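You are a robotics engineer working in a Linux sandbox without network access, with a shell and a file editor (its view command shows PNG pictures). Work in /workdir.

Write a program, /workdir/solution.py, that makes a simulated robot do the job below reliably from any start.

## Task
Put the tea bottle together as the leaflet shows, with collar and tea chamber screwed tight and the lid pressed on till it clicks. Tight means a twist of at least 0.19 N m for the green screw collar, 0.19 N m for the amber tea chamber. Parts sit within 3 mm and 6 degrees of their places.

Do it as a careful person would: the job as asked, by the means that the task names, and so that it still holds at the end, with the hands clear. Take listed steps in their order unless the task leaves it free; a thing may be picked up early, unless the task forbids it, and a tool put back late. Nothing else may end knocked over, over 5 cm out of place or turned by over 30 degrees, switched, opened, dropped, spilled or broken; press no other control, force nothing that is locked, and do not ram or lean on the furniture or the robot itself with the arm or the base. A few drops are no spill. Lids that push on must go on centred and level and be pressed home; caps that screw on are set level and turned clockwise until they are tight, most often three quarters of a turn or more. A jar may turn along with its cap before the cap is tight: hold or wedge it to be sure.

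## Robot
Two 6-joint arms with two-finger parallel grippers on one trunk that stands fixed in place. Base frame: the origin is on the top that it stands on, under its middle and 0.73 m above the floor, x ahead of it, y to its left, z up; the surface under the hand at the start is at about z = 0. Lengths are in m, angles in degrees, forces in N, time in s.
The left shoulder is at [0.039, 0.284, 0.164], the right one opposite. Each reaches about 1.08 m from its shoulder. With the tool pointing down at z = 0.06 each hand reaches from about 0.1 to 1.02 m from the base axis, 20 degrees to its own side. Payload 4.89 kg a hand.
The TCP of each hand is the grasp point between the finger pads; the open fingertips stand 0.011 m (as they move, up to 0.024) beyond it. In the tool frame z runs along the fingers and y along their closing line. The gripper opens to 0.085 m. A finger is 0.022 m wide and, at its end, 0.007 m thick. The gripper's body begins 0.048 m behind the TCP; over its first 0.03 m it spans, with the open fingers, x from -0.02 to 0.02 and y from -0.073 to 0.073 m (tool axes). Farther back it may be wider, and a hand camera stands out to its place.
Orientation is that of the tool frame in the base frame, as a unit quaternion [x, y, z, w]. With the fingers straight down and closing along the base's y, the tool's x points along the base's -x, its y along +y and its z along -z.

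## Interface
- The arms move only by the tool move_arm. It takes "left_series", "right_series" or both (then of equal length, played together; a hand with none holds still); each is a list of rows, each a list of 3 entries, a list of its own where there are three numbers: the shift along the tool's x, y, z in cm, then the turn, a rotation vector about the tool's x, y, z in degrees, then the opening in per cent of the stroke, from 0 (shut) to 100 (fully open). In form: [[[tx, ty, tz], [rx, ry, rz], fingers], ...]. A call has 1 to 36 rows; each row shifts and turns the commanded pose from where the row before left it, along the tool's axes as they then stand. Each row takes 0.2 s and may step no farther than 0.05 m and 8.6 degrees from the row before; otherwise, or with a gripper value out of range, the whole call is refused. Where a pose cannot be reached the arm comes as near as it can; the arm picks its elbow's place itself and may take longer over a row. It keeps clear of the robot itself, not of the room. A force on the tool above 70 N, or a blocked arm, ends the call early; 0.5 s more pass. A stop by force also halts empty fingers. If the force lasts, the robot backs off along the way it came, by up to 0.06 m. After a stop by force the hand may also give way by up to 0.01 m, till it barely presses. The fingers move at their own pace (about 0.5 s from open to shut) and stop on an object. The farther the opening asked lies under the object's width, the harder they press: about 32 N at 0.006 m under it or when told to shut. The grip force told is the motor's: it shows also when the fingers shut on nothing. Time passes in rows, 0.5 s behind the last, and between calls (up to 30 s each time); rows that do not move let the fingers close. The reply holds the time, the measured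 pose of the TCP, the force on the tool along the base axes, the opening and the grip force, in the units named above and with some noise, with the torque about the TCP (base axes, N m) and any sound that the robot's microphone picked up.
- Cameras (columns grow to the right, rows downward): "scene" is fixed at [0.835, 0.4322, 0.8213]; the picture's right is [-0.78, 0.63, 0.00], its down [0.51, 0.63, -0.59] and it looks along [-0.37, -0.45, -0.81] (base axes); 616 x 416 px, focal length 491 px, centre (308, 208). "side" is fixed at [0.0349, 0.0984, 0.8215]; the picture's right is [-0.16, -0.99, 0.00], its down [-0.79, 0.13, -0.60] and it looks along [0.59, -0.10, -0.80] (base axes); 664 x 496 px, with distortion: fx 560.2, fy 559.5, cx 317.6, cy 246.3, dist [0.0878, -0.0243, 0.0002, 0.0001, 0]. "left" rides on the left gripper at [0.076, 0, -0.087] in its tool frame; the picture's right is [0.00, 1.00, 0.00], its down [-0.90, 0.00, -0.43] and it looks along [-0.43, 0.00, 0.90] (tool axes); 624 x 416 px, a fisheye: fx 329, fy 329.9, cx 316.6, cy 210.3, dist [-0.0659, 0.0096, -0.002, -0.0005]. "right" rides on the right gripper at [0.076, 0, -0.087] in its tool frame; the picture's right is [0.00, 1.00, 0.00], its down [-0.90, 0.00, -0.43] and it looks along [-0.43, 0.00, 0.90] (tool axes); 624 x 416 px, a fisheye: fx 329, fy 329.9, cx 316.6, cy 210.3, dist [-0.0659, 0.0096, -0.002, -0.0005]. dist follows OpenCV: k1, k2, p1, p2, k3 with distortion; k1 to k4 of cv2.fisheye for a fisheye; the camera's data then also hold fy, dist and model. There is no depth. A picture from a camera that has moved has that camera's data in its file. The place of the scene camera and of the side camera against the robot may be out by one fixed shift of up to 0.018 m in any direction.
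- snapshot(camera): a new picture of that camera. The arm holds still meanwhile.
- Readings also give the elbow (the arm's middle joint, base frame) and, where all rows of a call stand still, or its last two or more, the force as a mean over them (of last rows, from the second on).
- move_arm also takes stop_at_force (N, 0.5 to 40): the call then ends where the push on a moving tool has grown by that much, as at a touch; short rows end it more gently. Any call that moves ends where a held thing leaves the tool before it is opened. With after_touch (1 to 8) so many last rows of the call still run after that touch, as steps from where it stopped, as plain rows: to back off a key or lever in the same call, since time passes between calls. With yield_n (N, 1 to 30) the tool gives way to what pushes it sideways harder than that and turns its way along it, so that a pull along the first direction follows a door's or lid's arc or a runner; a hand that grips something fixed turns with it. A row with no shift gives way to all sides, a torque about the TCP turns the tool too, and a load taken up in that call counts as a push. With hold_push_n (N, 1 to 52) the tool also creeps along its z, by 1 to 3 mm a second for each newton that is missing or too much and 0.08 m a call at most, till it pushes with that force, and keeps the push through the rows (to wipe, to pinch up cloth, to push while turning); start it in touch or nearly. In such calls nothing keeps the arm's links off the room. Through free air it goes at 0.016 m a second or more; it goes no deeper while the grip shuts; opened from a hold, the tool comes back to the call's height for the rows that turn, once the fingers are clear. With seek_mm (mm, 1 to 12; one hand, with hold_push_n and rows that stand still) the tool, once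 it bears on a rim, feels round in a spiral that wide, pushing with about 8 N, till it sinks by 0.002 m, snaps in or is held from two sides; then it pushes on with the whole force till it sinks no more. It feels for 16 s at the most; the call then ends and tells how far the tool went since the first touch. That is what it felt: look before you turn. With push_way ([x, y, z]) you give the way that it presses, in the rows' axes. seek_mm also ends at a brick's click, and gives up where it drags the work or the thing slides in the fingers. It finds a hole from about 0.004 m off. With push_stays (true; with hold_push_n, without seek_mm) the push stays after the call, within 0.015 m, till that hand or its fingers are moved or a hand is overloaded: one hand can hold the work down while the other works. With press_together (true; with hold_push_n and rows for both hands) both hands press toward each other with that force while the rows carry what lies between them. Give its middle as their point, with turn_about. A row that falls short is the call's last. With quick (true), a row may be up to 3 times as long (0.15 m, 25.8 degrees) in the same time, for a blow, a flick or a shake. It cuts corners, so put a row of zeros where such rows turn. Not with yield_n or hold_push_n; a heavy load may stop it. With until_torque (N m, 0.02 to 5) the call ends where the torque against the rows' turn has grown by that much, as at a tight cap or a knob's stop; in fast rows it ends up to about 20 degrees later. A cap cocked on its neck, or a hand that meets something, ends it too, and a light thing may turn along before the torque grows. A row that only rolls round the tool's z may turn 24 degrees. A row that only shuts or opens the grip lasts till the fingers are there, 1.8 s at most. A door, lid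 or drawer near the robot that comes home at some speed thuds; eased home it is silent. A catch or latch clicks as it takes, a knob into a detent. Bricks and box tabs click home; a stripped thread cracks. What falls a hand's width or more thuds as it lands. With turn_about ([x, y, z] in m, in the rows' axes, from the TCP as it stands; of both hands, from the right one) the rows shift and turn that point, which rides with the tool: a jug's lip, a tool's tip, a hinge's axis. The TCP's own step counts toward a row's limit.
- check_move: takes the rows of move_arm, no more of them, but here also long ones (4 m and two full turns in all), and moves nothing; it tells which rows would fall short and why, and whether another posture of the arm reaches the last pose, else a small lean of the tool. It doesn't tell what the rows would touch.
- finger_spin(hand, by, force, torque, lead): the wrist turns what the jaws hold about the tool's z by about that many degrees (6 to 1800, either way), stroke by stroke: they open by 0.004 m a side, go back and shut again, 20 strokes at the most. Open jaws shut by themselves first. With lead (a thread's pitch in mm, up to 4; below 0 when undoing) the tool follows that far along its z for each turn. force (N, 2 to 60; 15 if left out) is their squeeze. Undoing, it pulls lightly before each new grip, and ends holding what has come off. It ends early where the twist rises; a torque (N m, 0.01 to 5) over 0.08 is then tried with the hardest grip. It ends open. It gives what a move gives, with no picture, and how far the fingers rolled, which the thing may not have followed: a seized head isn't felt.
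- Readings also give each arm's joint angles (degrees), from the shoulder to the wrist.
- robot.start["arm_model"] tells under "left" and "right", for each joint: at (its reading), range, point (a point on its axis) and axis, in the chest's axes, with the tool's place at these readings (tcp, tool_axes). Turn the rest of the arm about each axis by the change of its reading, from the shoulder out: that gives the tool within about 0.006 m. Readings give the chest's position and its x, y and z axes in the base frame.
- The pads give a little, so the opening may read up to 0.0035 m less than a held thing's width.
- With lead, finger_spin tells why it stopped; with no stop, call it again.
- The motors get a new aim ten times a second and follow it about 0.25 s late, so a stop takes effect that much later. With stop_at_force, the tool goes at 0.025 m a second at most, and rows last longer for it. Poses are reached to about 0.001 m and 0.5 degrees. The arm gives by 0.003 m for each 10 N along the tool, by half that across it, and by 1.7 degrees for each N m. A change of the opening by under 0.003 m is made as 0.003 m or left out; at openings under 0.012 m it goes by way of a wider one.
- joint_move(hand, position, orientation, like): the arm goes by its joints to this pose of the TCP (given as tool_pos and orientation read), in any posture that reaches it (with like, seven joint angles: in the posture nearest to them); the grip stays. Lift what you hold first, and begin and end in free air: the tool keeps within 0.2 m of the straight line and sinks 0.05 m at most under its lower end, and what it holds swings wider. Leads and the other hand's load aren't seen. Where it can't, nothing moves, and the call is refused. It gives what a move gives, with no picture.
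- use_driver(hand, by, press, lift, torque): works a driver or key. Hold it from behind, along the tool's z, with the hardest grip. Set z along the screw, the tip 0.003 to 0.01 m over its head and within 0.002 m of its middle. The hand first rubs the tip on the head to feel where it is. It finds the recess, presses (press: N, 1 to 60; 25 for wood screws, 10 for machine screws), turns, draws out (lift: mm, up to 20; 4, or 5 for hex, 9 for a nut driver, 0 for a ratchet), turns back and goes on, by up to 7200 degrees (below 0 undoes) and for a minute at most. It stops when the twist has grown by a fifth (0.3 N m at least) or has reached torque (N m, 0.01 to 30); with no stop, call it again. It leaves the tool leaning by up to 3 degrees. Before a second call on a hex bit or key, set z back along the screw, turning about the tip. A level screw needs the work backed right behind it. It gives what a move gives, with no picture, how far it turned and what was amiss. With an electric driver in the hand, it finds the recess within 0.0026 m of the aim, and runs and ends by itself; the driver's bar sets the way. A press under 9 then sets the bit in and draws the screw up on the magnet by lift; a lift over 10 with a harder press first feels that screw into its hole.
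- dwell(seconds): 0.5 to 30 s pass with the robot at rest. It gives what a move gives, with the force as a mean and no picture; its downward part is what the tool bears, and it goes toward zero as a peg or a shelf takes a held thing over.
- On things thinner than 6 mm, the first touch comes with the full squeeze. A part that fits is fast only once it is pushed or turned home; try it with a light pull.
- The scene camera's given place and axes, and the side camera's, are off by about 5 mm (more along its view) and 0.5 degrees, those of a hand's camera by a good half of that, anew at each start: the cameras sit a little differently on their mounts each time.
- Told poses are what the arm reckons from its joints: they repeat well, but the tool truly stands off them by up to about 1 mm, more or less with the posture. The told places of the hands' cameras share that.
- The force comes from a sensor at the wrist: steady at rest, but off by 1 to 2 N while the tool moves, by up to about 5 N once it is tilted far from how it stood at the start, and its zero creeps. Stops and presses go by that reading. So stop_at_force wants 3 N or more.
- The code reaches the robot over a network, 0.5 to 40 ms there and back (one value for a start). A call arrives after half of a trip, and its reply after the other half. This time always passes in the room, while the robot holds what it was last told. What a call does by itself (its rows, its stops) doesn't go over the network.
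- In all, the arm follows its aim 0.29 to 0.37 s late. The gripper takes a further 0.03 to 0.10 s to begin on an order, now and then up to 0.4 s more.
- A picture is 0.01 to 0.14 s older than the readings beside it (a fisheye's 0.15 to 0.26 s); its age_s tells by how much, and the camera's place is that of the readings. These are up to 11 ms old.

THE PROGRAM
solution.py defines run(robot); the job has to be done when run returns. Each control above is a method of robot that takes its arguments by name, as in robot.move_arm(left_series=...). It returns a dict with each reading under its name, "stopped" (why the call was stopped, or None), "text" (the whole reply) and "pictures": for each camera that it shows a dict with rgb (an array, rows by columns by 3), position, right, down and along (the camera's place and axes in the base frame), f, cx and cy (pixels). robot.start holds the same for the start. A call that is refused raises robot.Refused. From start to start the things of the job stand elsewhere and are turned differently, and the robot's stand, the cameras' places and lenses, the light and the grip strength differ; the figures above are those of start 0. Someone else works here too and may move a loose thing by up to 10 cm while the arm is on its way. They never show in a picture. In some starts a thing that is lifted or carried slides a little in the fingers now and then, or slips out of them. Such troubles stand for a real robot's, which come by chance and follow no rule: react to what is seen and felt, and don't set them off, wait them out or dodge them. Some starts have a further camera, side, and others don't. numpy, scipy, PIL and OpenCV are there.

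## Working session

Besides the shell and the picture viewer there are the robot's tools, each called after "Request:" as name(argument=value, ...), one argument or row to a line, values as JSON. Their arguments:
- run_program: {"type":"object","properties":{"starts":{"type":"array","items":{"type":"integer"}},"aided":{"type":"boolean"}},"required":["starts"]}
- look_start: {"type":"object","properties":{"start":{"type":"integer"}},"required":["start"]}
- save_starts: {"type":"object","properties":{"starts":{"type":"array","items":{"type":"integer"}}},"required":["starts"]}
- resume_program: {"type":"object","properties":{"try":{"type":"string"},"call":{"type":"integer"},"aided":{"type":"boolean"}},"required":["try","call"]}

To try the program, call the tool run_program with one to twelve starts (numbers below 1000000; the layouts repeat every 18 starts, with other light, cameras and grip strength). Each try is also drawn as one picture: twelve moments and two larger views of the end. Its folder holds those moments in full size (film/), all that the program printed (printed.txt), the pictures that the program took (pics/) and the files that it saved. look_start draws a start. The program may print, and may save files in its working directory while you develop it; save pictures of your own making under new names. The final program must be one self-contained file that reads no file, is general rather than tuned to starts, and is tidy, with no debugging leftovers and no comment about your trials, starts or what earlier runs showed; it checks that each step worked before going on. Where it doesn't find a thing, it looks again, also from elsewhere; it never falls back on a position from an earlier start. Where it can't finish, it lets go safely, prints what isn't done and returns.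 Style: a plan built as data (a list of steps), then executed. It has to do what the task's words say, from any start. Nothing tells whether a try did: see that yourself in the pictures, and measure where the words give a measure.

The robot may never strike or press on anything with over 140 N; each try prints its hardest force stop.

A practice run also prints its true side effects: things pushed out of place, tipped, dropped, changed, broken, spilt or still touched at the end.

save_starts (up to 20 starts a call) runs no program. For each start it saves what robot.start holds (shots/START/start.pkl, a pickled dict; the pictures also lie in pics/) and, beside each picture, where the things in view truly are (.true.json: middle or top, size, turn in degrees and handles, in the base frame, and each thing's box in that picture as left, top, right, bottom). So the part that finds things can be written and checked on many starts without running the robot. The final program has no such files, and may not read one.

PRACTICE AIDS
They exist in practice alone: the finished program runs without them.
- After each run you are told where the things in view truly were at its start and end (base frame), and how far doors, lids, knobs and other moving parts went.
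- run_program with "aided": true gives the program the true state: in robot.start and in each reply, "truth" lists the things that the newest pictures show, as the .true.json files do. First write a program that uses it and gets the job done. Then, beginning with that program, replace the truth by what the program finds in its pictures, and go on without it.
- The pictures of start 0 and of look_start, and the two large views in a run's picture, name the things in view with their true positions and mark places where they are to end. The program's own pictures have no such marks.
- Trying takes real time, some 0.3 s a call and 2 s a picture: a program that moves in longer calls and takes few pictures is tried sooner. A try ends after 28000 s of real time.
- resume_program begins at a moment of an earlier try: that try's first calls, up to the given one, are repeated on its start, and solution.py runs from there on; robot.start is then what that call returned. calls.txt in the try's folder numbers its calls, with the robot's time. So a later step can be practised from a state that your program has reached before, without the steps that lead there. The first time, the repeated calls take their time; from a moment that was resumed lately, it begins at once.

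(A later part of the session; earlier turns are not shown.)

```bash
cd /workdir; cat > summ.py <<'E'
import json,glob,pickle,sys,os
for s in sorted(int(x) for x in os.listdir('shots')):
    T={}
    for f in glob.glob(f'shots/{s}/pics/*.true.json'):
        for t in json.load(open(f))['things']: T[t['name']]=t
    d=pickle.load(open(f'shots/{s}/start.pkl','rb'))
    print('== start',s, 'L',d['left_tool_pos'],'R',d['right_tool_pos'],'chest',d['chest position'], list(d['pictures']))
    for n,t in T.items(): print('   %-28s'%n,t['centre'],t['size'],t['yaw'],t['tilt'],t['foot_top_z'], {k:v for k,v in t.items() if k not in('name','centre','size','yaw','tilt','foot_top_z','box')} or '')
E
python3 summ.py; python3 -c "
import pickle
d=pickle.load(open('shots/0/start.pkl','rb'))
for k,v in d.items():
    if k!='pictures': print(k,':',v)
for k,v in d['pictures'].items(): print(k,{a:(b if a!='rgb' else b.shape) for a,b in v.items()})
"
```

```text
== start 0 L [0.5192, 0.2127, 0.3856] R [0.5238, -0.2004, 0.3391] chest [-0.0002, 0.0, 0.164] ['scene', 'right', 'left', 'side']
   tea bottle body              [0.488, -0.027, 0.063] [0.056, 0.056, 0.125] 101.0 0 [0.0, 0.125] 
   teal grip sleeve             [0.481, -0.234, 0.034] [0.056, 0.056, 0.055] 92.0 0 [0.007, 0.062] 
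   steel strainer basket        [0.478, -0.158, 0.038] [0.041, 0.041, 0.063] 92.0 0 [0.007, 0.07] 
   orange seal ring             [0.578, -0.154, 0.021] [0.042, 0.042, 0.004] 92.0 0 [0.019, 0.023] 
   steel sieve disc             [0.548, 0.235, 0.022] [0.037, 0.037, 0.031] 94.0 0 [0.007, 0.038] 
   green screw collar           [0.553, 0.159, 0.028] [0.052, 0.052, 0.042] 94.0 0 [0.007, 0.049] 
   amber tea chamber            [0.453, 0.152, 0.037] [0.052, 0.052, 0.06] 94.0 0 [0.007, 0.067] 
   tea bottle lid               [0.448, 0.228, 0.015] [0.054, 0.054, 0.016] 94.0 0 [0.007, 0.023] 
   grey tea bottle tray         [0.529, -0.194, 0.012] [0.16, 0.2, 0.023] 92.0 0 [0.0, 0.023] 
   cream tea bottle tray        [0.5, 0.194, 0.007] [0.16, 0.2, 0.014] 94.0 0 [0.0, 0.015] 
== start 1 L [0.537, 0.1625, 0.3046] R [0.5257, -0.1966, 0.3674] chest [-0.0, 0.0002, 0.1639] ['scene', 'right', 'left', 'side']
   tea bottle body              [0.543, -0.083, 0.063] [0.056, 0.056, 0.125] 100.0 0 [0.0, 0.125] 
   teal grip sleeve             [0.463, -0.289, 0.034] [0.056, 0.056, 0.055] 87.0 0 [0.007, 0.062] 
   steel strainer basket        [0.468, -0.213, 0.038] [0.041, 0.041, 0.063] 87.0 0 [0.007, 0.07] 
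   orange seal ring             [0.568, -0.219, 0.021] [0.042, 0.042, 0.004] 87.0 0 [0.019, 0.023] 
   steel sieve disc             [0.562, 0.185, 0.022] [0.037, 0.037, 0.031] 90.0 0 [0.007, 0.038] 
   green screw collar           [0.561, 0.109, 0.028] [0.052, 0.052, 0.042] 90.0 0 [0.007, 0.049] 
   amber tea chamber            [0.461, 0.11, 0.037] [0.052, 0.052, 0.06] 90.0 0 [0.007, 0.067] 
   tea bottle lid               [0.462, 0.186, 0.015] [0.054, 0.054, 0.016] 90.0 0 [0.007, 0.023] 
   cream tea bottle tray        [0.511, 0.148, 0.007] [0.16, 0.2, 0.014] 90.0 0 [0.0, 0.015] 
   grey tea bottle tray         [0.516, -0.254, 0.012] [0.16, 0.2, 0.023] 87.0 0 [0.0, 0.023] 
   tea bottle leaflet           [0.244, 0.074, 0.133] [0.42, 0.193, 0.265] 85.0 0 [0.0, 0.265] 
== start 2 L [0.6155, 0.3818, 0.2859] R [0.5122, -0.2298, 0.3388] chest [-0.0001, -0.0002, 0.1641] ['scene', 'right', 'left', 'side']
   tea bottle body              [0.501, -0.013, 0.063] [0.056, 0.056, 0.125] 121.0 0 [0.0, 0.125] 
   teal grip sleeve             [0.465, -0.235, 0.034] [0.056, 0.056, 0.055] 97.0 0 [0.007, 0.062] 
   steel strainer basket        [0.456, -0.159, 0.038] [0.041, 0.041, 0.063] 97.0 0 [0.007, 0.07] 
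   orange seal ring             [0.555, -0.146, 0.021] [0.042, 0.042, 0.004] 97.0 0 [0.019, 0.023] 
   steel sieve disc             [0.564, 0.234, 0.022] [0.037, 0.037, 0.031] 98.0 0 [0.007, 0.038] 
   green screw collar           [0.575, 0.159, 0.028] [0.052, 0.052, 0.042] 98.0 0 [0.007, 0.049] 
   amber tea chamber            [0.476, 0.146, 0.037] [0.052, 0.052, 0.06] 98.0 0 [0.007, 0.067] 
   tea bottle lid               [0.465, 0.221, 0.015] [0.054, 0.054, 0.016] 98.0 0 [0.007, 0.023] 
   grey tea bottle tray         [0.51, -0.19, 0.012] [0.16, 0.2, 0.023] 97.0 0 [0.0, 0.023] 
   cream tea bottle tray        [0.52, 0.19, 0.007] [0.16, 0.2, 0.014] 98.0 0 [0.0, 0.015] 
   tea bottle leaflet           [0.24, -0.068, 0.133] [0.42, 0.193, 0.265] 76.0 0 [0.0, 0.265] 
== start 3 L [0.5585, 0.0554, 0.3388] R [0.5193, -0.3812, 0.3559] chest [-0.0001, -0.0, 0.1641] ['scene', 'right', 'left', 'side']
   tea bottle body              [0.186, 0.005, 0.063] [0.056, 0.056, 0.125] -65.0 0 [0.0, 0.125] 
   teal grip sleeve             [0.264, 0.227, 0.034] [0.056, 0.056, 0.055] -100.0 0 [0.007, 0.062] 
   steel strainer basket        [0.251, 0.152, 0.038] [0.041, 0.041, 0.063] -100.0 0 [0.007, 0.07] 
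   orange seal ring             [0.153, 0.169, 0.021] [0.042, 0.042, 0.004] -100.0 0 [0.019, 0.023] 
   steel sieve disc             [0.124, -0.231, 0.022] [0.037, 0.037, 0.031] -89.0 0 [0.007, 0.038] 
   green screw collar           [0.122, -0.155, 0.028] [0.052, 0.052, 0.042] -89.0 0 [0.007, 0.049] 
   amber tea chamber            [0.222, -0.153, 0.037] [0.052, 0.052, 0.06] -89.0 0 [0.007, 0.067] 
   tea bottle lid               [0.224, -0.229, 0.015] [0.054, 0.054, 0.016] -89.0 0 [0.007, 0.023] 
   tea bottle leaflet           [0.526, 0.037, 0.133] [0.42, 0.193, 0.265] -101.0 0 [0.0, 0.265] 
== start 4 L [0.5348, 0.1695, 0.2797] R [0.4996, -0.2551, 0.295] chest [0.0001, -0.0, 0.1638] ['scene', 'right', 'left', 'side']
   tea bottle body              [0.44, -0.064, 0.063] [0.056, 0.056, 0.125] 115.0 0 [0.0, 0.125] 
   teal grip sleeve             [0.423, -0.289, 0.034] [0.056, 0.056, 0.055] 91.0 0 [0.007, 0.062] 
   steel strainer basket        [0.421, -0.213, 0.038] [0.041, 0.041, 0.063] 91.0 0 [0.007, 0.07] 
   orange seal ring             [0.521, -0.211, 0.021] [0.042, 0.042, 0.004] 91.0 0 [0.019, 0.023] 
   steel sieve disc             [0.495, 0.188, 0.022] [0.037, 0.037, 0.031] 94.0 0 [0.007, 0.038] 
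   green screw collar           [0.5, 0.112, 0.028] [0.052, 0.052, 0.042] 94.0 0 [0.007, 0.049] 
   amber tea chamber            [0.4, 0.106, 0.037] [0.052, 0.052, 0.06] 94.0 0 [0.007, 0.067] 
   tea bottle lid               [0.395, 0.182, 0.015] [0.054, 0.054, 0.016] 94.0 0 [0.007, 0.023] 
   cream tea bottle tray        [0.448, 0.147, 0.007] [0.16, 0.2, 0.014] 94.0 0 [0.0, 0.015] 
   grey tea bottle tray         [0.472, -0.25, 0.012] [0.16, 0.2, 0.023] 91.0 0 [0.0, 0.023] 
   tea bottle leaflet           [0.176, -0.099, 0.133] [0.42, 0.193, 0.265] 96.0 0 [0.0, 0.265] 
== start 5 L [0.5037, 0.2489, 0.3543] R [0.6042, -0.2911, 0.3576] chest [0.0001, -0.0, 0.164] ['scene', 'right', 'left', 'side']
   tea bottle body              [0.485, -0.036, 0.063] [0.056, 0.056, 0.125] 84.0 0 [0.0, 0.125] 
   teal grip sleeve             [0.456, -0.275, 0.034] [0.056, 0.056, 0.055] 81.0 0 [0.007, 0.062] 
   steel strainer basket        [0.468, -0.2, 0.038] [0.041, 0.041, 0.063] 81.0 0 [0.007, 0.07] 
   orange seal ring             [0.567, -0.216, 0.021] [0.042, 0.042, 0.004] 81.0 0 [0.019, 0.023] 
   steel sieve disc             [0.556, 0.187, 0.022] [0.037, 0.037, 0.031] 103.0 0 [0.007, 0.038] 
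   green screw collar           [0.573, 0.113, 0.028] [0.052, 0.052, 0.042] 103.0 0 [0.007, 0.049] 
   amber tea chamber            [0.475, 0.091, 0.037] [0.052, 0.052, 0.06] 103.0 0 [0.007, 0.067] 
   tea bottle lid               [0.459, 0.165, 0.015] [0.054, 0.054, 0.016] 103.0 0 [0.007, 0.023] 
   grey tea bottle tray         [0.511, -0.245, 0.012] [0.16, 0.2, 0.023] 81.0 0 [0.0, 0.023] 
   cream tea bottle tray        [0.516, 0.139, 0.007] [0.16, 0.2, 0.014] 103.0 0 [0.0, 0.015] 
== start 6 L [0.6071, 0.2489, 0.3376] R [0.6535, -0.2821, 0.2721] chest [-0.0001, 0.0, 0.1638] ['scene', 'right', 'left', 'side']
   tea bottle body              [0.47, -0.03, 0.063] [0.056, 0.056, 0.125] 107.0 0 [0.0, 0.125] 
   teal grip sleeve             [0.457, -0.216, 0.034] [0.056, 0.056, 0.055] 78.0 0 [0.007, 0.062] 
   steel strainer basket        [0.473, -0.142, 0.038] [0.041, 0.041, 0.063] 78.0 0 [0.007, 0.07] 
   orange seal ring             [0.571, -0.163, 0.021] [0.042, 0.042, 0.004] 78.0 0 [0.019, 0.023] 
   steel sieve disc             [0.58, 0.238, 0.022] [0.037, 0.037, 0.031] 90.0 0 [0.007, 0.038] 
   green screw collar           [0.58, 0.162, 0.028] [0.052, 0.052, 0.042] 90.0 0 [0.007, 0.049] 
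   amber tea chamber            [0.48, 0.162, 0.037] [0.052, 0.052, 0.06] 90.0 0 [0.007, 0.067] 
   tea bottle lid               [0.48, 0.238, 0.015] [0.054, 0.054, 0.016] 90.0 0 [0.007, 0.023] 
   grey tea bottle tray         [0.514, -0.189, 0.012] [0.16, 0.2, 0.023] 78.0 0 [0.0, 0.023] 
   cream tea bottle tray        [0.53, 0.2, 0.007] [0.16, 0.2, 0.014] 90.0 0 [0.0, 0.015] 
== start 7 L [0.5423, 0.1435, 0.3123] R [0.6105, -0.4694, 0.3443] chest [0.0003, 0.0001, 0.1641] ['scene', 'right', 'left', 'side']
   tea bottle body              [0.184, 0.04, 0.063] [0.056, 0.056, 0.125] -54.0 0 [0.0, 0.125] 
   teal grip sleeve             [0.238, 0.235, 0.034] [0.056, 0.056, 0.055] -94.0 0 [0.007, 0.062] 
   steel strainer basket        [0.233, 0.159, 0.038] [0.041, 0.041, 0.063] -94.0 0 [0.007, 0.07] 
   orange seal ring             [0.133, 0.166, 0.021] [0.042, 0.042, 0.004] -94.0 0 [0.019, 0.023] 
   steel sieve disc             [0.143, -0.234, 0.022] [0.037, 0.037, 0.031] -91.0 0 [0.007, 0.038] 
   green screw collar           [0.145, -0.158, 0.028] [0.052, 0.052, 0.042] -91.0 0 [0.007, 0.049] 
   amber tea chamber            [0.245, -0.16, 0.037] [0.052, 0.052, 0.06] -91.0 0 [0.007, 0.067] 
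   tea bottle lid               [0.243, -0.236, 0.015] [0.054, 0.054, 0.016] -91.0 0 [0.007, 0.023] 
   tea bottle leaflet           [0.478, -0.06, 0.133] [0.42, 0.193, 0.265] -105.0 0 [0.0, 0.265] 
== start 8 L [0.5517, 0.1038, 0.3187] R [0.5151, -0.3916, 0.3062] chest [-0.0001, -0.0, 0.164] ['scene', 'right', 'left', 'side']
   tea bottle body              [0.2, -0.014, 0.063] [0.056, 0.056, 0.125] -128.0 0 [0.0, 0.125] 
   teal grip sleeve             [0.226, 0.235, 0.034] [0.056, 0.056, 0.055] -92.0 0 [0.007, 0.062] 
   steel strainer basket        [0.223, 0.159, 0.038] [0.041, 0.041, 0.063] -92.0 0 [0.007, 0.07] 
   orange seal ring             [0.124, 0.163, 0.021] [0.042, 0.042, 0.004] -92.0 0 [0.019, 0.023] 
   steel sieve disc             [0.14, -0.227, 0.022] [0.037, 0.037, 0.031] -92.0 0 [0.007, 0.038] 
   green screw collar           [0.143, -0.151, 0.028] [0.052, 0.052, 0.042] -92.0 0 [0.007, 0.049] 
   amber tea chamber            [0.242, -0.155, 0.037] [0.052, 0.052, 0.06] -92.0 0 [0.007, 0.067] 
   tea bottle lid               [0.24, -0.231, 0.015] [0.054, 0.054, 0.016] -92.0 0 [0.007, 0.023] 
   tea bottle leaflet           [0.484, 0.014, 0.133] [0.42, 0.193, 0.265] -71.0 0 [0.0, 0.265] 
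== start 9 L [0.5553, 0.0766, 0.3849] R [0.5837, -0.5526, 0.2884] chest [0.0, 0.0, 0.1639] ['scene', 'right', 'left', 'side']
   tea bottle body              [0.203, -0.028, 0.063] [0.056, 0.056, 0.125] -96.0 0 [0.0, 0.125] 
   teal grip sleeve             [0.234, 0.233, 0.034] [0.056, 0.056, 0.055] -85.0 0 [0.007, 0.062] 
   steel strainer basket        [0.24, 0.157, 0.038] [0.041, 0.041, 0.063] -85.0 0 [0.007, 0.07] 
   orange seal ring             [0.141, 0.15, 0.021] [0.042, 0.042, 0.004] -85.0 0 [0.019, 0.023] 
   steel sieve disc             [0.124, -0.228, 0.022] [0.037, 0.037, 0.031] -89.0 0 [0.007, 0.038] 
   green screw collar           [0.123, -0.152, 0.028] [0.052, 0.052, 0.042] -89.0 0 [0.007, 0.049] 
   amber tea chamber            [0.222, -0.149, 0.037] [0.052, 0.052, 0.06] -89.0 0 [0.007, 0.067] 
   tea bottle lid               [0.224, -0.225, 0.015] [0.054, 0.054, 0.016] -89.0 0 [0.007, 0.023] 
   tea bottle leaflet           [0.491, -0.093, 0.133] [0.42, 0.193, 0.265] -72.0 0 [0.0, 0.265] 
== start 10 L [0.4994, 0.2569, 0.3772] R [0.5078, -0.2385, 0.3524] chest [0.0003, -0.0001, 0.1642] ['scene', 'right', 'left', 'side']
   tea bottle body              [0.484, -0.052, 0.063] [0.056, 0.056, 0.125] 90.0 0 [0.0, 0.125] 
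   teal grip sleeve             [0.43, -0.288, 0.034] [0.056, 0.056, 0.055] 90.0 0 [0.007, 0.062] 
   steel strainer basket        [0.43, -0.212, 0.038] [0.041, 0.041, 0.063] 90.0 0 [0.007, 0.07] 
   orange seal ring             [0.53, -0.212, 0.021] [0.042, 0.042, 0.004] 90.0 0 [0.019, 0.023] 
   steel sieve disc             [0.509, 0.173, 0.022] [0.037, 0.037, 0.031] 87.0 0 [0.007, 0.038] 
   green screw collar           [0.505, 0.097, 0.028] [0.052, 0.052, 0.042] 87.0 0 [0.007, 0.049] 
   amber tea chamber            [0.405, 0.102, 0.037] [0.052, 0.052, 0.06] 87.0 0 [0.007, 0.067] 
   tea bottle lid               [0.409, 0.178, 0.015] [0.054, 0.054, 0.016] 87.0 0 [0.007, 0.023] 
   grey tea bottle tray         [0.48, -0.25, 0.012] [0.16, 0.2, 0.023] 90.0 0 [0.0, 0.023] 
   cream tea bottle tray        [0.457, 0.137, 0.007] [0.16, 0.2, 0.014] 87.0 0 [0.0, 0.015] 
== start 11 L [0.5498, 0.1112, 0.3441] R [0.5772, -0.4684, 0.2894] chest [-0.0, -0.0001, 0.164] ['scene', 'right', 'left', 'side']
   tea bottle body              [0.212, -0.038, 0.063] [0.056, 0.056, 0.125] -61.0 0 [0.0, 0.125] 
   teal grip sleeve             [0.226, 0.237, 0.034] [0.056, 0.056, 0.055] -93.0 0 [0.007, 0.062] 
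   steel strainer basket        [0.223, 0.161, 0.038] [0.041, 0.041, 0.063] -93.0 0 [0.007, 0.07] 
   orange seal ring             [0.123, 0.166, 0.021] [0.042, 0.042, 0.004] -93.0 0 [0.019, 0.023] 
   steel sieve disc             [0.133, -0.22, 0.022] [0.037, 0.037, 0.031] -95.0 0 [0.007, 0.038] 
   green screw collar           [0.14, -0.144, 0.028] [0.052, 0.052, 0.042] -95.0 0 [0.007, 0.049] 
   amber tea chamber            [0.239, -0.153, 0.037] [0.052, 0.052, 0.06] -95.0 0 [0.007, 0.067] 
   tea bottle lid               [0.232, -0.229, 0.015] [0.054, 0.054, 0.016] -95.0 0 [0.007, 0.023] 
   tea bottle leaflet           [0.509, -0.043, 0.133] [0.42, 0.193, 0.265] -74.0 0 [0.0, 0.265] 
== start 12 L [0.5015, 0.253, 0.3094] R [0.5241, -0.1998, 0.3374] chest [0.0001, 0.0001, 0.1639] ['scene', 'right', 'left', 'side']
   tea bottle body              [0.469, -0.066, 0.063] [0.056, 0.056, 0.125] 68.0 0 [0.0, 0.125] 
   teal grip sleeve             [0.405, -0.278, 0.034] [0.056, 0.056, 0.055] 85.0 0 [0.007, 0.062] 
   steel strainer basket        [0.411, -0.202, 0.038] [0.041, 0.041, 0.063] 85.0 0 [0.007, 0.07] 
   orange seal ring             [0.511, -0.21, 0.021] [0.042, 0.042, 0.004] 85.0 0 [0.019, 0.023] 
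   steel sieve disc             [0.53, 0.188, 0.022] [0.037, 0.037, 0.031] 90.0 0 [0.007, 0.038] 
   green screw collar           [0.53, 0.112, 0.028] [0.052, 0.052, 0.042] 90.0 0 [0.007, 0.049] 
   amber tea chamber            [0.43, 0.112, 0.037] [0.052, 0.052, 0.06] 90.0 0 [0.007, 0.067] 
   tea bottle lid               [0.43, 0.188, 0.015] [0.054, 0.054, 0.016] 90.0 0 [0.007, 0.023] 
   cream tea bottle tray        [0.48, 0.15, 0.007] [0.16, 0.2, 0.014] 90.0 0 [0.0, 0.015] 
   grey tea bottle tray         [0.458, -0.244, 0.012] [0.16, 0.2, 0.023] 85.0 0 [0.0, 0.023] 
   tea bottle leaflet           [0.194, 0.035, 0.133] [0.42, 0.193, 0.265] 95.0 0 [0.0, 0.265] 
== start 13 L [0.5785, 0.3027, 0.3328] R [0.5645, -0.1906, 0.3098] chest [-0.0001, 0.0001, 0.1641] ['scene', 'right', 'left', 'side']
   tea bottle body              [0.513, 0.026, 0.063] [0.056, 0.056, 0.125] 56.0 0 [0.0, 0.125] 
   teal grip sleeve             [0.48, -0.238, 0.034] [0.056, 0.056, 0.055] 90.0 0 [0.007, 0.062] 
   steel strainer basket        [0.48, -0.162, 0.038] [0.041, 0.041, 0.063] 90.0 0 [0.007, 0.07] 
   orange seal ring             [0.58, -0.162, 0.021] [0.042, 0.042, 0.004] 90.0 0 [0.019, 0.023] 
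   steel sieve disc             [0.57, 0.223, 0.022] [0.037, 0.037, 0.031] 85.0 0 [0.007, 0.038] 
   green screw collar           [0.563, 0.147, 0.028] [0.052, 0.052, 0.042] 85.0 0 [0.007, 0.049] 
   amber tea chamber            [0.463, 0.157, 0.037] [0.052, 0.052, 0.06] 85.0 0 [0.007, 0.067] 
   tea bottle lid               [0.47, 0.233, 0.015] [0.054, 0.054, 0.016] 85.0 0 [0.007, 0.023] 
   grey tea bottle tray         [0.53, -0.2, 0.012] [0.16, 0.2, 0.023] 90.0 0 [0.0, 0.023] 
   cream tea bottle tray        [0.516, 0.19, 0.007] [0.16, 0.2, 0.014] 85.0 0 [0.0, 0.015] 
== start 14 L [0.4993, 0.2557, 0.3722] R [0.5266, -0.1956, 0.3456] chest [0.0, 0.0001, 0.164] ['scene', 'right', 'left', 'side']
   tea bottle body              [0.492, 0.008, 0.063] [0.056, 0.056, 0.125] 119.0 0 [0.0, 0.125] 
   teal grip sleeve             [0.476, -0.229, 0.034] [0.056, 0.056, 0.055] 89.0 0 [0.007, 0.062] 
   steel strainer basket        [0.477, -0.153, 0.038] [0.041, 0.041, 0.063] 89.0 0 [0.007, 0.07] 
   orange seal ring             [0.577, -0.155, 0.021] [0.042, 0.042, 0.004] 89.0 0 [0.019, 0.023] 
   steel sieve disc             [0.58, 0.238, 0.022] [0.037, 0.037, 0.031] 90.0 0 [0.007, 0.038] 
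   green screw collar           [0.58, 0.162, 0.028] [0.052, 0.052, 0.042] 90.0 0 [0.007, 0.049] 
   amber tea chamber            [0.48, 0.162, 0.037] [0.052, 0.052, 0.06] 90.0 0 [0.007, 0.067] 
   tea bottle lid               [0.48, 0.238, 0.015] [0.054, 0.054, 0.016] 90.0 0 [0.007, 0.023] 
   grey tea bottle tray         [0.526, -0.192, 0.012] [0.16, 0.2, 0.023] 89.0 0 [0.0, 0.023] 
   cream tea bottle tray        [0.53, 0.2, 0.007] [0.16, 0.2, 0.014] 90.0 0 [0.0, 0.015] 
   tea bottle leaflet           [0.225, 0.006, 0.133] [0.42, 0.193, 0.265] 100.0 0 [0.0, 0.265] 
== start 15 L [0.6083, 0.3016, 0.2902] R [0.4615, -0.1131, 0.3804] chest [-0.0001, -0.0001, 0.164] ['scene', 'right', 'left', 'side']
   tea bottle body              [0.505, -0.035, 0.063] [0.056, 0.056, 0.125] 67.0 0 [0.0, 0.125] 
   teal grip sleeve             [0.451, -0.235, 0.034] [0.056, 0.056, 0.055] 85.0 0 [0.007, 0.062] 
   steel strainer basket        [0.458, -0.159, 0.038] [0.041, 0.041, 0.063] 85.0 0 [0.007, 0.07] 
   orange seal ring             [0.558, -0.168, 0.021] [0.042, 0.042, 0.004] 85.0 0 [0.019, 0.023] 
   steel sieve disc             [0.549, 0.245, 0.022] [0.037, 0.037, 0.031] 97.0 0 [0.007, 0.038] 
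   green screw collar           [0.558, 0.17, 0.028] [0.052, 0.052, 0.042] 97.0 0 [0.007, 0.049] 
   amber tea chamber            [0.459, 0.158, 0.037] [0.052, 0.052, 0.06] 97.0 0 [0.007, 0.067] 
   tea bottle lid               [0.45, 0.233, 0.015] [0.054, 0.054, 0.016] 97.0 0 [0.007, 0.023] 
   cream tea bottle tray        [0.504, 0.201, 0.007] [0.16, 0.2, 0.014] 97.0 0 [0.0, 0.015] 
   grey tea bottle tray         [0.505, -0.202, 0.012] [0.16, 0.2, 0.023] 85.0 0 [0.0, 0.023] 
   tea bottle leaflet           [0.219, 0.065, 0.133] [0.42, 0.193, 0.265] 83.0 0 [0.0, 0.265] 
== start 16 L [0.5482, 0.1195, 0.3249] R [0.5873, -0.3918, 0.3355] chest [0.0, -0.0, 0.164] ['scene', 'right', 'left', 'side']
   tea bottle body              [0.171, 0.011, 0.063] [0.056, 0.056, 0.125] -76.0 0 [0.0, 0.125] 
   teal grip sleeve             [0.257, 0.22, 0.034] [0.056, 0.056, 0.055] -98.0 0 [0.007, 0.062] 
   steel strainer basket        [0.246, 0.145, 0.038] [0.041, 0.041, 0.063] -98.0 0 [0.007, 0.07] 
   orange seal ring             [0.147, 0.159, 0.021] [0.042, 0.042, 0.004] -98.0 0 [0.019, 0.023] 
   steel sieve disc             [0.129, -0.23, 0.022] [0.037, 0.037, 0.031] -92.0 0 [0.007, 0.038] 
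   green screw collar           [0.132, -0.154, 0.028] [0.052, 0.052, 0.042] -92.0 0 [0.007, 0.049] 
   amber tea chamber            [0.232, -0.158, 0.037] [0.052, 0.052, 0.06] -92.0 0 [0.007, 0.067] 
   tea bottle lid               [0.228, -0.234, 0.015] [0.054, 0.054, 0.016] -92.0 0 [0.007, 0.023] 
   tea bottle leaflet           [0.479, -0.049, 0.133] [0.42, 0.193, 0.265] -106.0 0 [0.0, 0.265] 
== start 17 L [0.5539, 0.0886, 0.3304] R [0.4738, -0.3014, 0.3486] chest [0.0001, -0.0001, 0.1641] ['scene', 'right', 'left', 'side']
   tea bottle body              [0.19, 0.036, 0.063] [0.056, 0.056, 0.125] -59.0 0 [0.0, 0.125] 
   teal grip sleeve             [0.22, 0.238, 0.034] [0.056, 0.056, 0.055] -90.0 0 [0.007, 0.062] 
   steel strainer basket        [0.22, 0.162, 0.038] [0.041, 0.041, 0.063] -90.0 0 [0.007, 0.07] 
   orange seal ring             [0.12, 0.162, 0.021] [0.042, 0.042, 0.004] -90.0 0 [0.019, 0.023] 
   steel sieve disc             [0.15, -0.239, 0.022] [0.037, 0.037, 0.031] -81.0 0 [0.007, 0.038] 
   green screw collar           [0.137, -0.165, 0.028] [0.052, 0.052, 0.042] -81.0 0 [0.007, 0.049] 
   amber tea chamber            [0.236, -0.148, 0.037] [0.052, 0.052, 0.06] -81.0 0 [0.007, 0.067] 
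   tea bottle lid               [0.248, -0.223, 0.015] [0.054, 0.054, 0.016] -81.0 0 [0.007, 0.023] 
   tea bottle leaflet           [0.474, 0.119, 0.133] [0.42, 0.193, 0.265] -76.0 0 [0.0, 0.265] 
stopped : None
text : clock: 0.0
left_tool_pos: [0.5192, 0.2127, 0.3856]
left_orientation: [0.0, 1.0, 0.0, -0.001]
left_contact_force: [0.0, 0.0, 0.0]
left_torque: [0.0, 0.0, 0.0]
left_grip_width: 0.0853
left_grasp_force: 0.1
left_joint angles: [8.8, -0.6, 0.0, 84.9, 84.3, 90.0, 8.9]
left_elbow: [0.0551, 0.4139, 0.5889]
right_tool_pos: [0.5238, -0.2004, 0.3391]
right_orientation: [0.0, 1.0, 0.0, 0.0]
right_contact_force: [0.0, 0.0, 0.0]
right_torque: [0.0, 0.0, 0.0]
right_grip_width: 0.0853
right_grasp_force: 0.1
right_joint angles: [10.2, 0.5, 0.0, 90.7, 91.1, 90.0, 10.2]
right_elbow: [0.0621, -0.4121, 0.589]
chest position: [-0.0002, 0.0, 0.164]
chest axes: [[1.0, 0.0, 0.0], [0.0, 1.0, 0.0], [0.0, 0.0, 1.0]]
clock : 0.0
left_tool_pos : [0.5192, 0.2127, 0.3856]
left_orientation : [0.0, 1.0, 0.0, -0.001]
left_contact_force : [0.0, 0.0, 0.0]
left_torque : [0.0, 0.0, 0.0]
left_grip_width : 0.0853
left_grasp_force : 0.1
left_joint angles : [8.8, -0.6, 0.0, 84.9, 84.3, 90.0, 8.9]
left_elbow : [0.0551, 0.4139, 0.5889]
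right_tool_pos : [0.5238, -0.2004, 0.3391]
right_orientation : [0.0, 1.0, 0.0, 0.0]
right_contact_force : [0.0, 0.0, 0.0]
right_torque : [0.0, 0.0, 0.0]
right_grip_width : 0.0853
right_grasp_force : 0.1
right_joint angles : [10.2, 0.5, 0.0, 90.7, 91.1, 90.0, 10.2]
right_elbow : [0.0621, -0.4121, 0.589]
chest position : [-0.0002, 0.0, 0.164]
chest axes : [[1.0, 0.0, 0.0], [0.0, 1.0, 0.0], [0.0, 0.0, 1.0]]
arm_model : {'left': {'at': [8.83, -0.6, 0.0, 84.92, 84.27, 89.95, 8.86], 'range': [[-170.0, 170.0], [-95.0, 112.0], [0.0, 0.0], [2.0, 164.0], [-66.0, 273.0], [-170.0, 170.0], [-175.0, 175.0]], 'point': [[0.06, 0.42, 0.0], [0.0388, 0.2836, 0.0], [0.0388, 0.2836, 0.0], [0.0545, 0.4138, 0.425], [0.44, 0.3539, 0.4638], [0.4205, 0.2284, 0.4638], [0.5192, 0.2129, 0.3637]], 'axis': [[0.0, 0.0, -1.0], [0.1536, 0.9881, 0.0], [0.0, 0.0, 0.0], [0.1536, 0.9881, 0.0], [-0.1536, -0.9881, 0.0], [0.9881, -0.1536, -0.0008], [0.0009, 0.0007, 1.0]], 'slides': [False, False, False, False, False, False, False], 'tcp': [0.519, 0.2128, 0.2217], 'tool_axes': [[-1.0, -0.0004, 0.0009], [-0.0004, 1.0, -0.0007], [-0.0009, -0.0007, -1.0]]}, 'right': {'at': [10.19, 0.49, 0.0, 90.66, 91.14, 90.02, 10.18], 'range': [[-170.0, 170.0], [-95.0, 112.0], [0.0, 0.0], [2.0, 164.0], [-66.0, 273.0], [-170.0, 170.0], [-175.0, 175.0]], 'point': [[0.06, -0.42, 0.0], [0.0356, -0.2842, 0.0], [0.0356, -0.2842, 0.0], [0.0624, -0.4125, 0.425], [0.4481, -0.3431, 0.4172], [0.4256, -0.2181, 0.4172], [0.524, -0.2005, 0.3171]], 'axis': [[0.0, 0.0, 1.0], [-0.1769, 0.9842, 0.0], [0.0, 0.0, 0.0], [-0.1769, 0.9842, 0.0], [0.1769, -0.9842, 0.0], [-0.9842, -0.1769, 0.0002], [-0.0001, -0.0004, -1.0]], 'slides': [False, False, False, False, False, False, False], 'tcp': [0.524, -0.2005, 0.1751], 'tool_axes': [[-1.0, -0.0002, 0.0001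], [-0.0002, 1.0, -0.0004], [-0.0001, -0.0004, -1.0]]}}
scene {'position': array([0.835 , 0.4322, 0.8213]), 'right': array([-0.7752,  0.6317,  0.    ]), 'down': array([ 0.5115,  0.6277, -0.5868]), 'along': array([-0.3707, -0.4549, -0.8097]), 'f': 491.2, 'cx': 308.0, 'cy': 208.0, 'age_s': 0.067, 'rgb': (416, 616, 3)}
right {'position': array([ 0.4473, -0.2002,  0.426 ]), 'right': array([ 8.e-04,  1.e+00, -4.e-04]), 'down': array([ 9.027e-01, -6.000e-04,  4.303e-01]), 'along': array([ 4.303e-01, -7.000e-04, -9.027e-01]), 'f': 329.0, 'cx': 316.6, 'cy': 210.3, 'fy': 329.9, 'dist': array([-0.0659,  0.0096, -0.002 , -0.0005]), 'model': 'fisheye', 'age_s': 0.173, 'rgb': (416, 624, 3)}
left {'position': array([0.4432, 0.2124, 0.4725]), 'right': array([ 7.e-04,  1.e+00, -1.e-03]), 'down': array([ 9.031e-01, -1.000e-04,  4.294e-01]), 'along': array([ 0.4294, -0.0012, -0.9031]), 'f': 329.0, 'cx': 316.6, 'cy': 210.3, 'fy': 329.9, 'dist': array([-0.0659,  0.0096, -0.002 , -0.0005]), 'model': 'fisheye', 'age_s': 0.189, 'rgb': (416, 624, 3)}
side {'position': array([0.0349, 0.0984, 0.8215]), 'right': array([-0.1604, -0.9871,  0.    ]), 'down': array([-0.7928,  0.1288, -0.5957]), 'along': array([ 0.588 , -0.0955, -0.8032]), 'f': 560.2, 'cx': 317.6, 'cy': 246.3, 'fy': 559.5, 'dist': array([ 0.0878, -0.0243,  0.0002,  0.0001,  0.    ]), 'model': 'radial', 'age_s': 0.085, 'rgb': (496, 664, 3)}
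```

```bash
cd /workdir; mkdir -p v; python3 -c "
from PIL import Image
import glob
def sheet(files,out,cols,scale=1):
    ims=[Image.open(f).convert('RGB') for f in files]
    w=max(i.width for i in ims);h=max(i.height for i in ims)
    S=Image.new('RGB',(w*cols,h*((len(ims)+cols-1)//cols)))
    for k,i in enumerate(ims): S.paste(i,((k%cols)*w,(k//cols)*h))
    S.resize((int(S.width*scale),int(S.height*scale)),Image.LANCZOS).save(out)
sheet([f'shots/{s}/pics/000_scene.png' for s in range(9)],'v/a.png',3)
sheet([f'shots/{s}/pics/000_side.png' for s in range(9)],'v/b.png',3,0.9)
"
```

```text
(no output)
```

View /workdir/v/a.png

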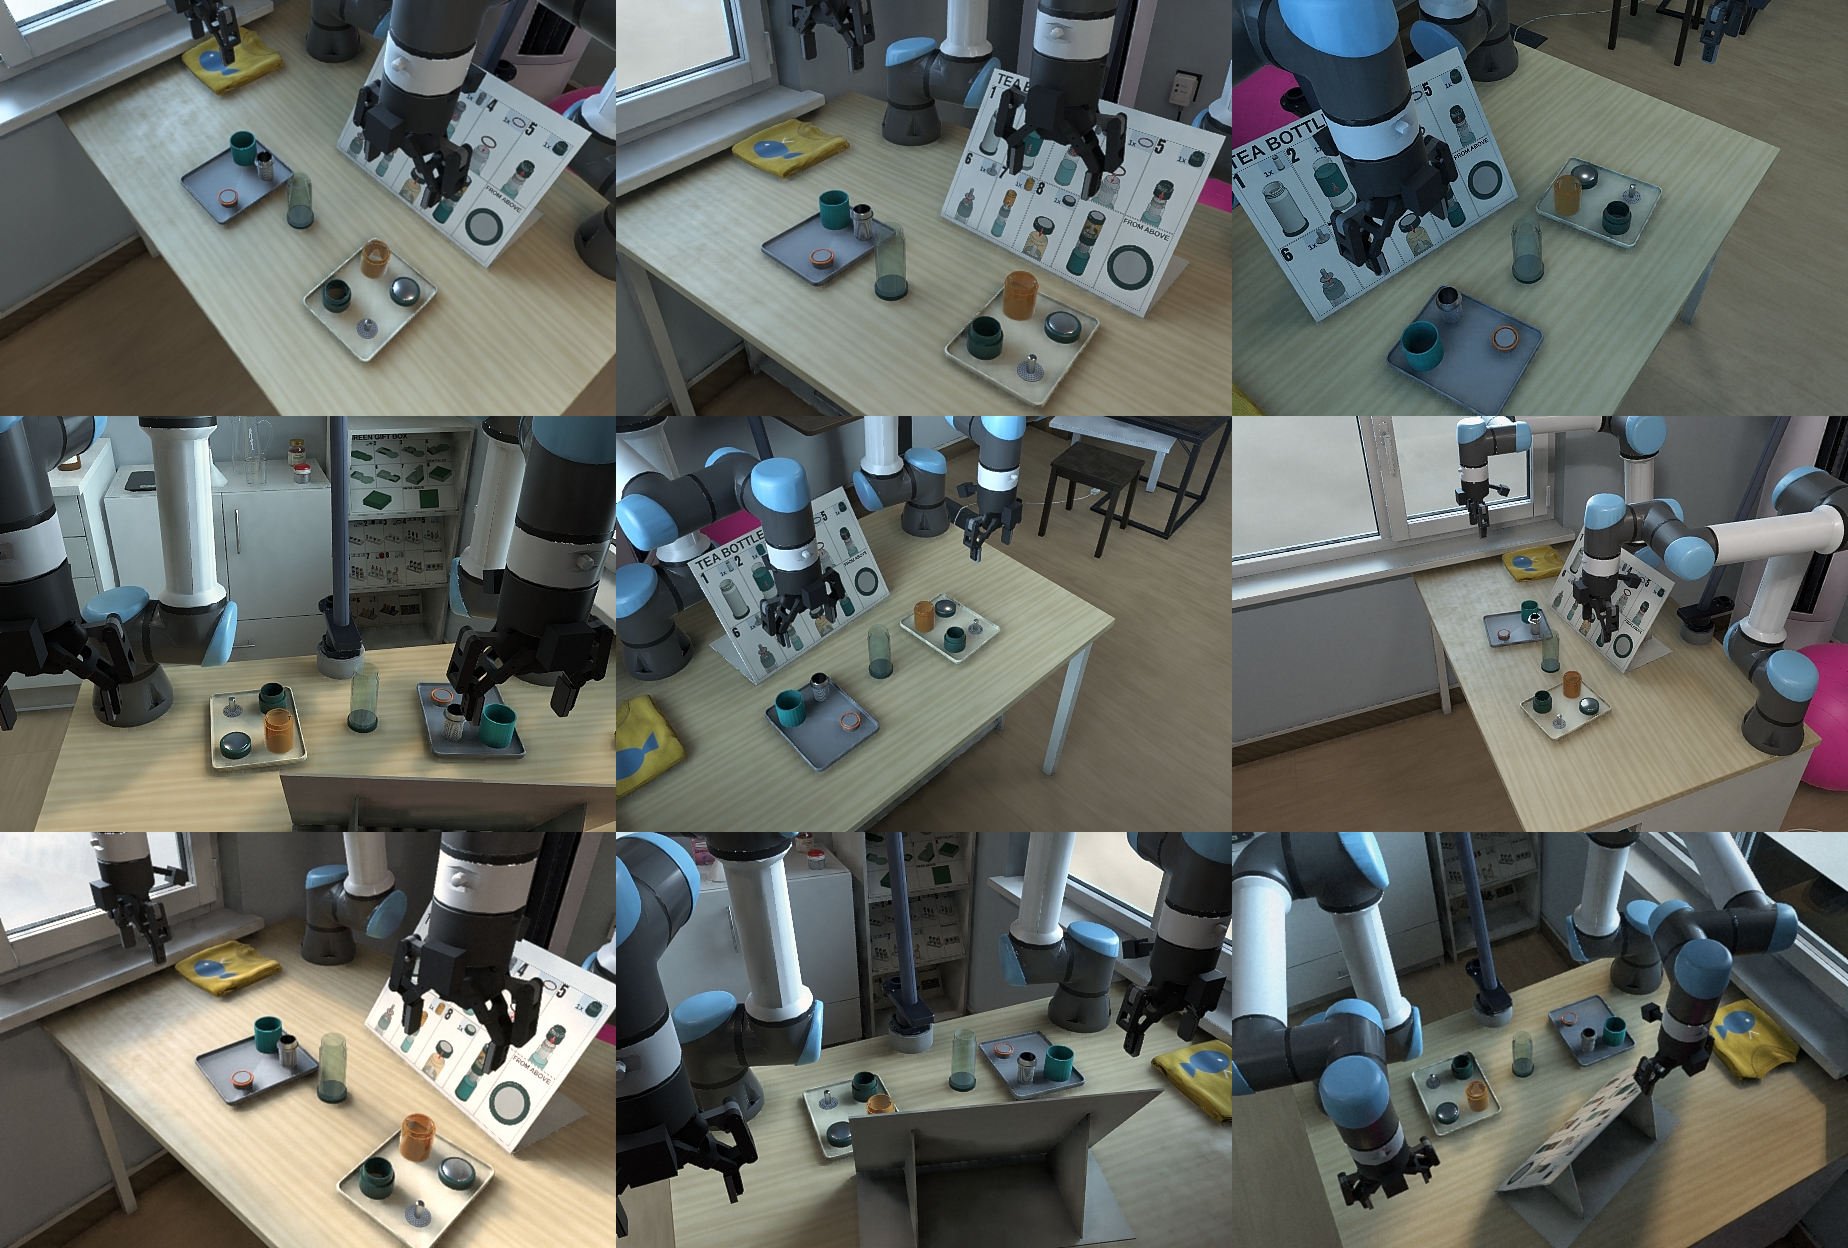

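View /workdir/v/b.png

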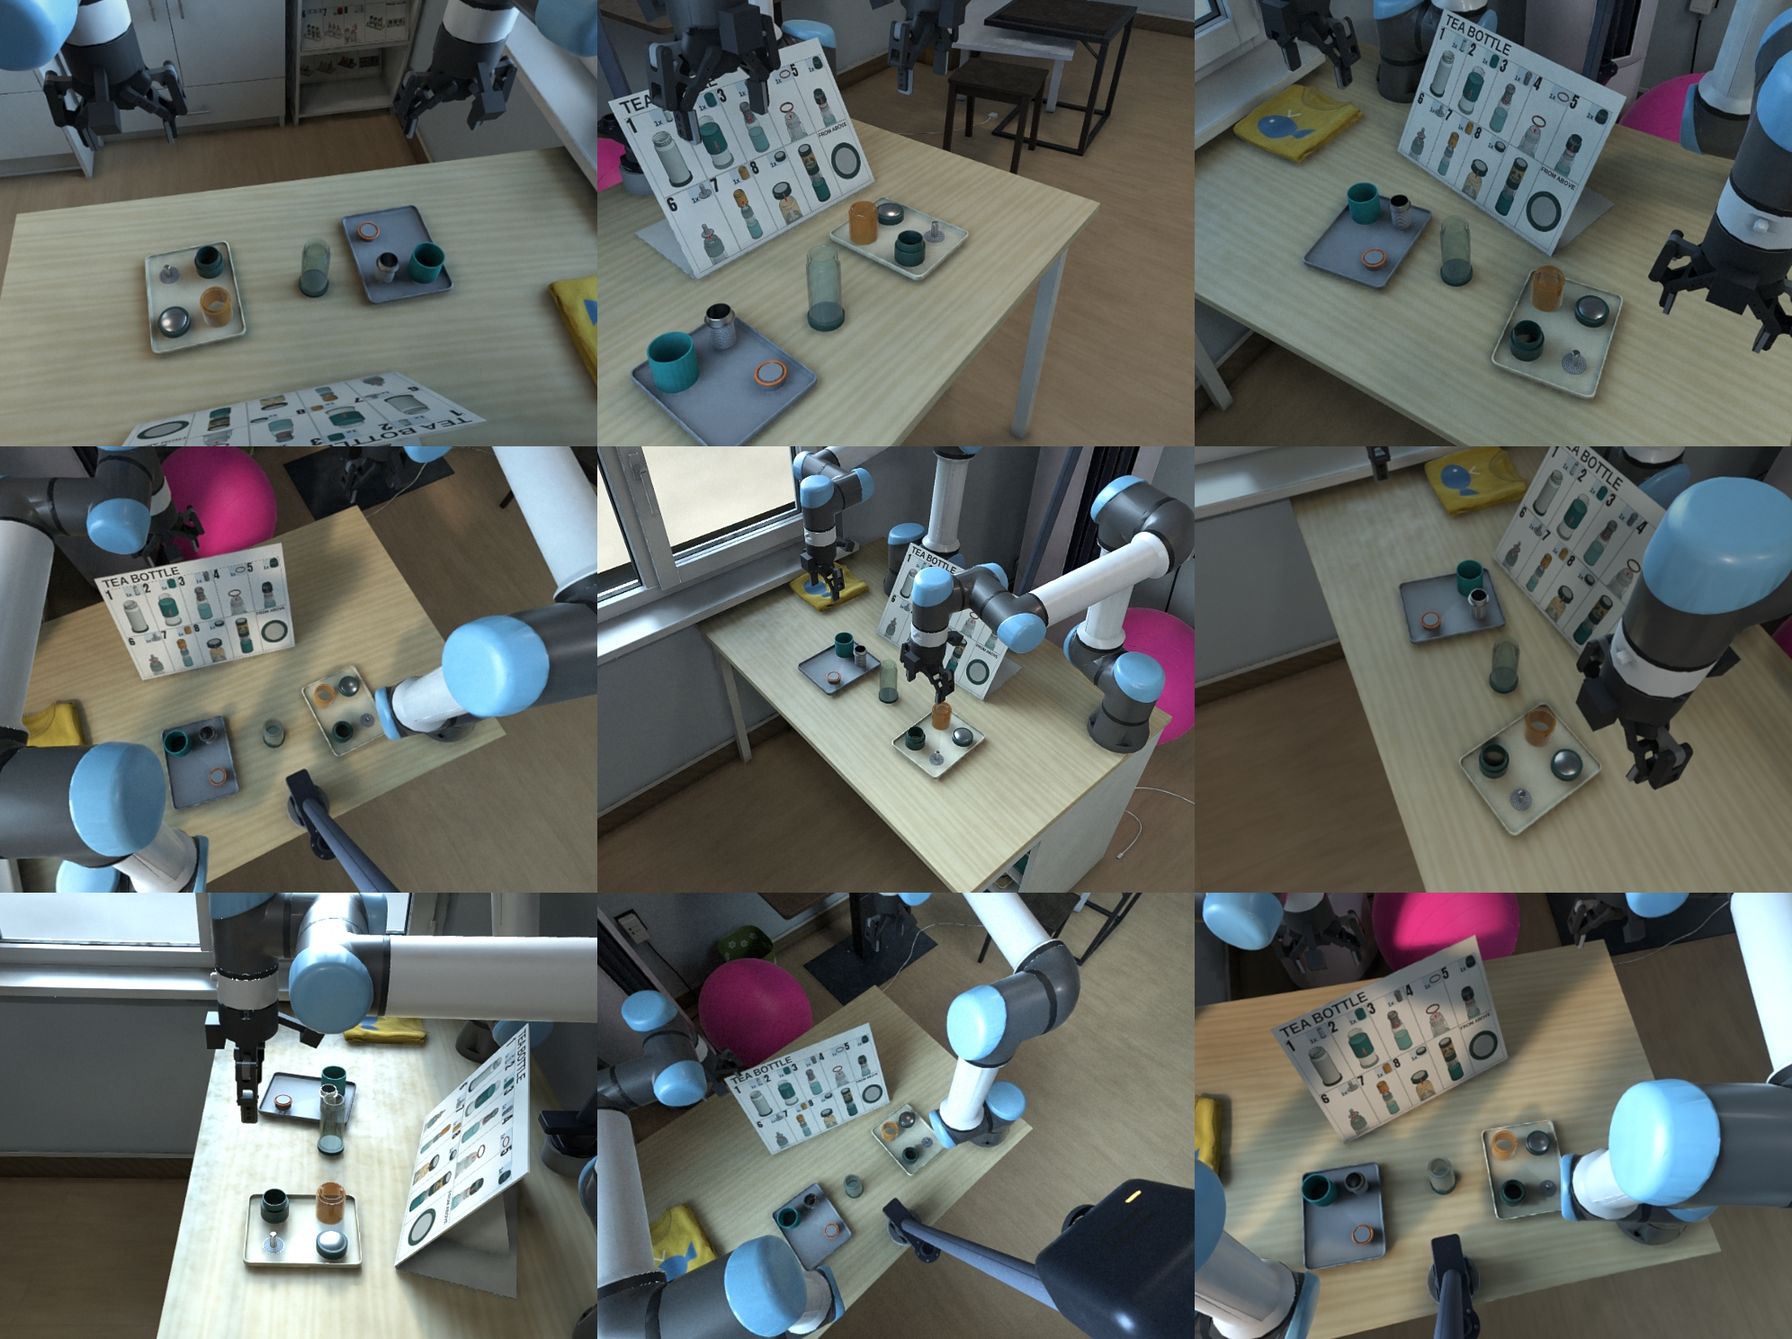

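```bash
cd /workdir; python3 -c "
from PIL import Image
def sheet(files,out,cols,scale=1):
    ims=[Image.open(f).convert('RGB') for f in files]
    w=max(i.width for i in ims);h=max(i.height for i in ims)
    S=Image.new('RGB',(w*cols,h*((len(ims)+cols-1)//cols)))
    for k,i in enumerate(ims): S.paste(i,((k%cols)*w,(k//cols)*h))
    S.resize((int(S.width*scale),int(S.height*scale)),Image.LANCZOS).save(out)
sheet([f'shots/{s}/pics/000_left.png' for s in [3,7,8,9,11,16,17,1,12]],'v/a.png',3)
Image.open('shots/2/pics/000_side.png').crop((200,0,500,300)).resize((1200,1200),Image.LANCZOS).save('v/b.png')
"
```

```text
(no output)
```

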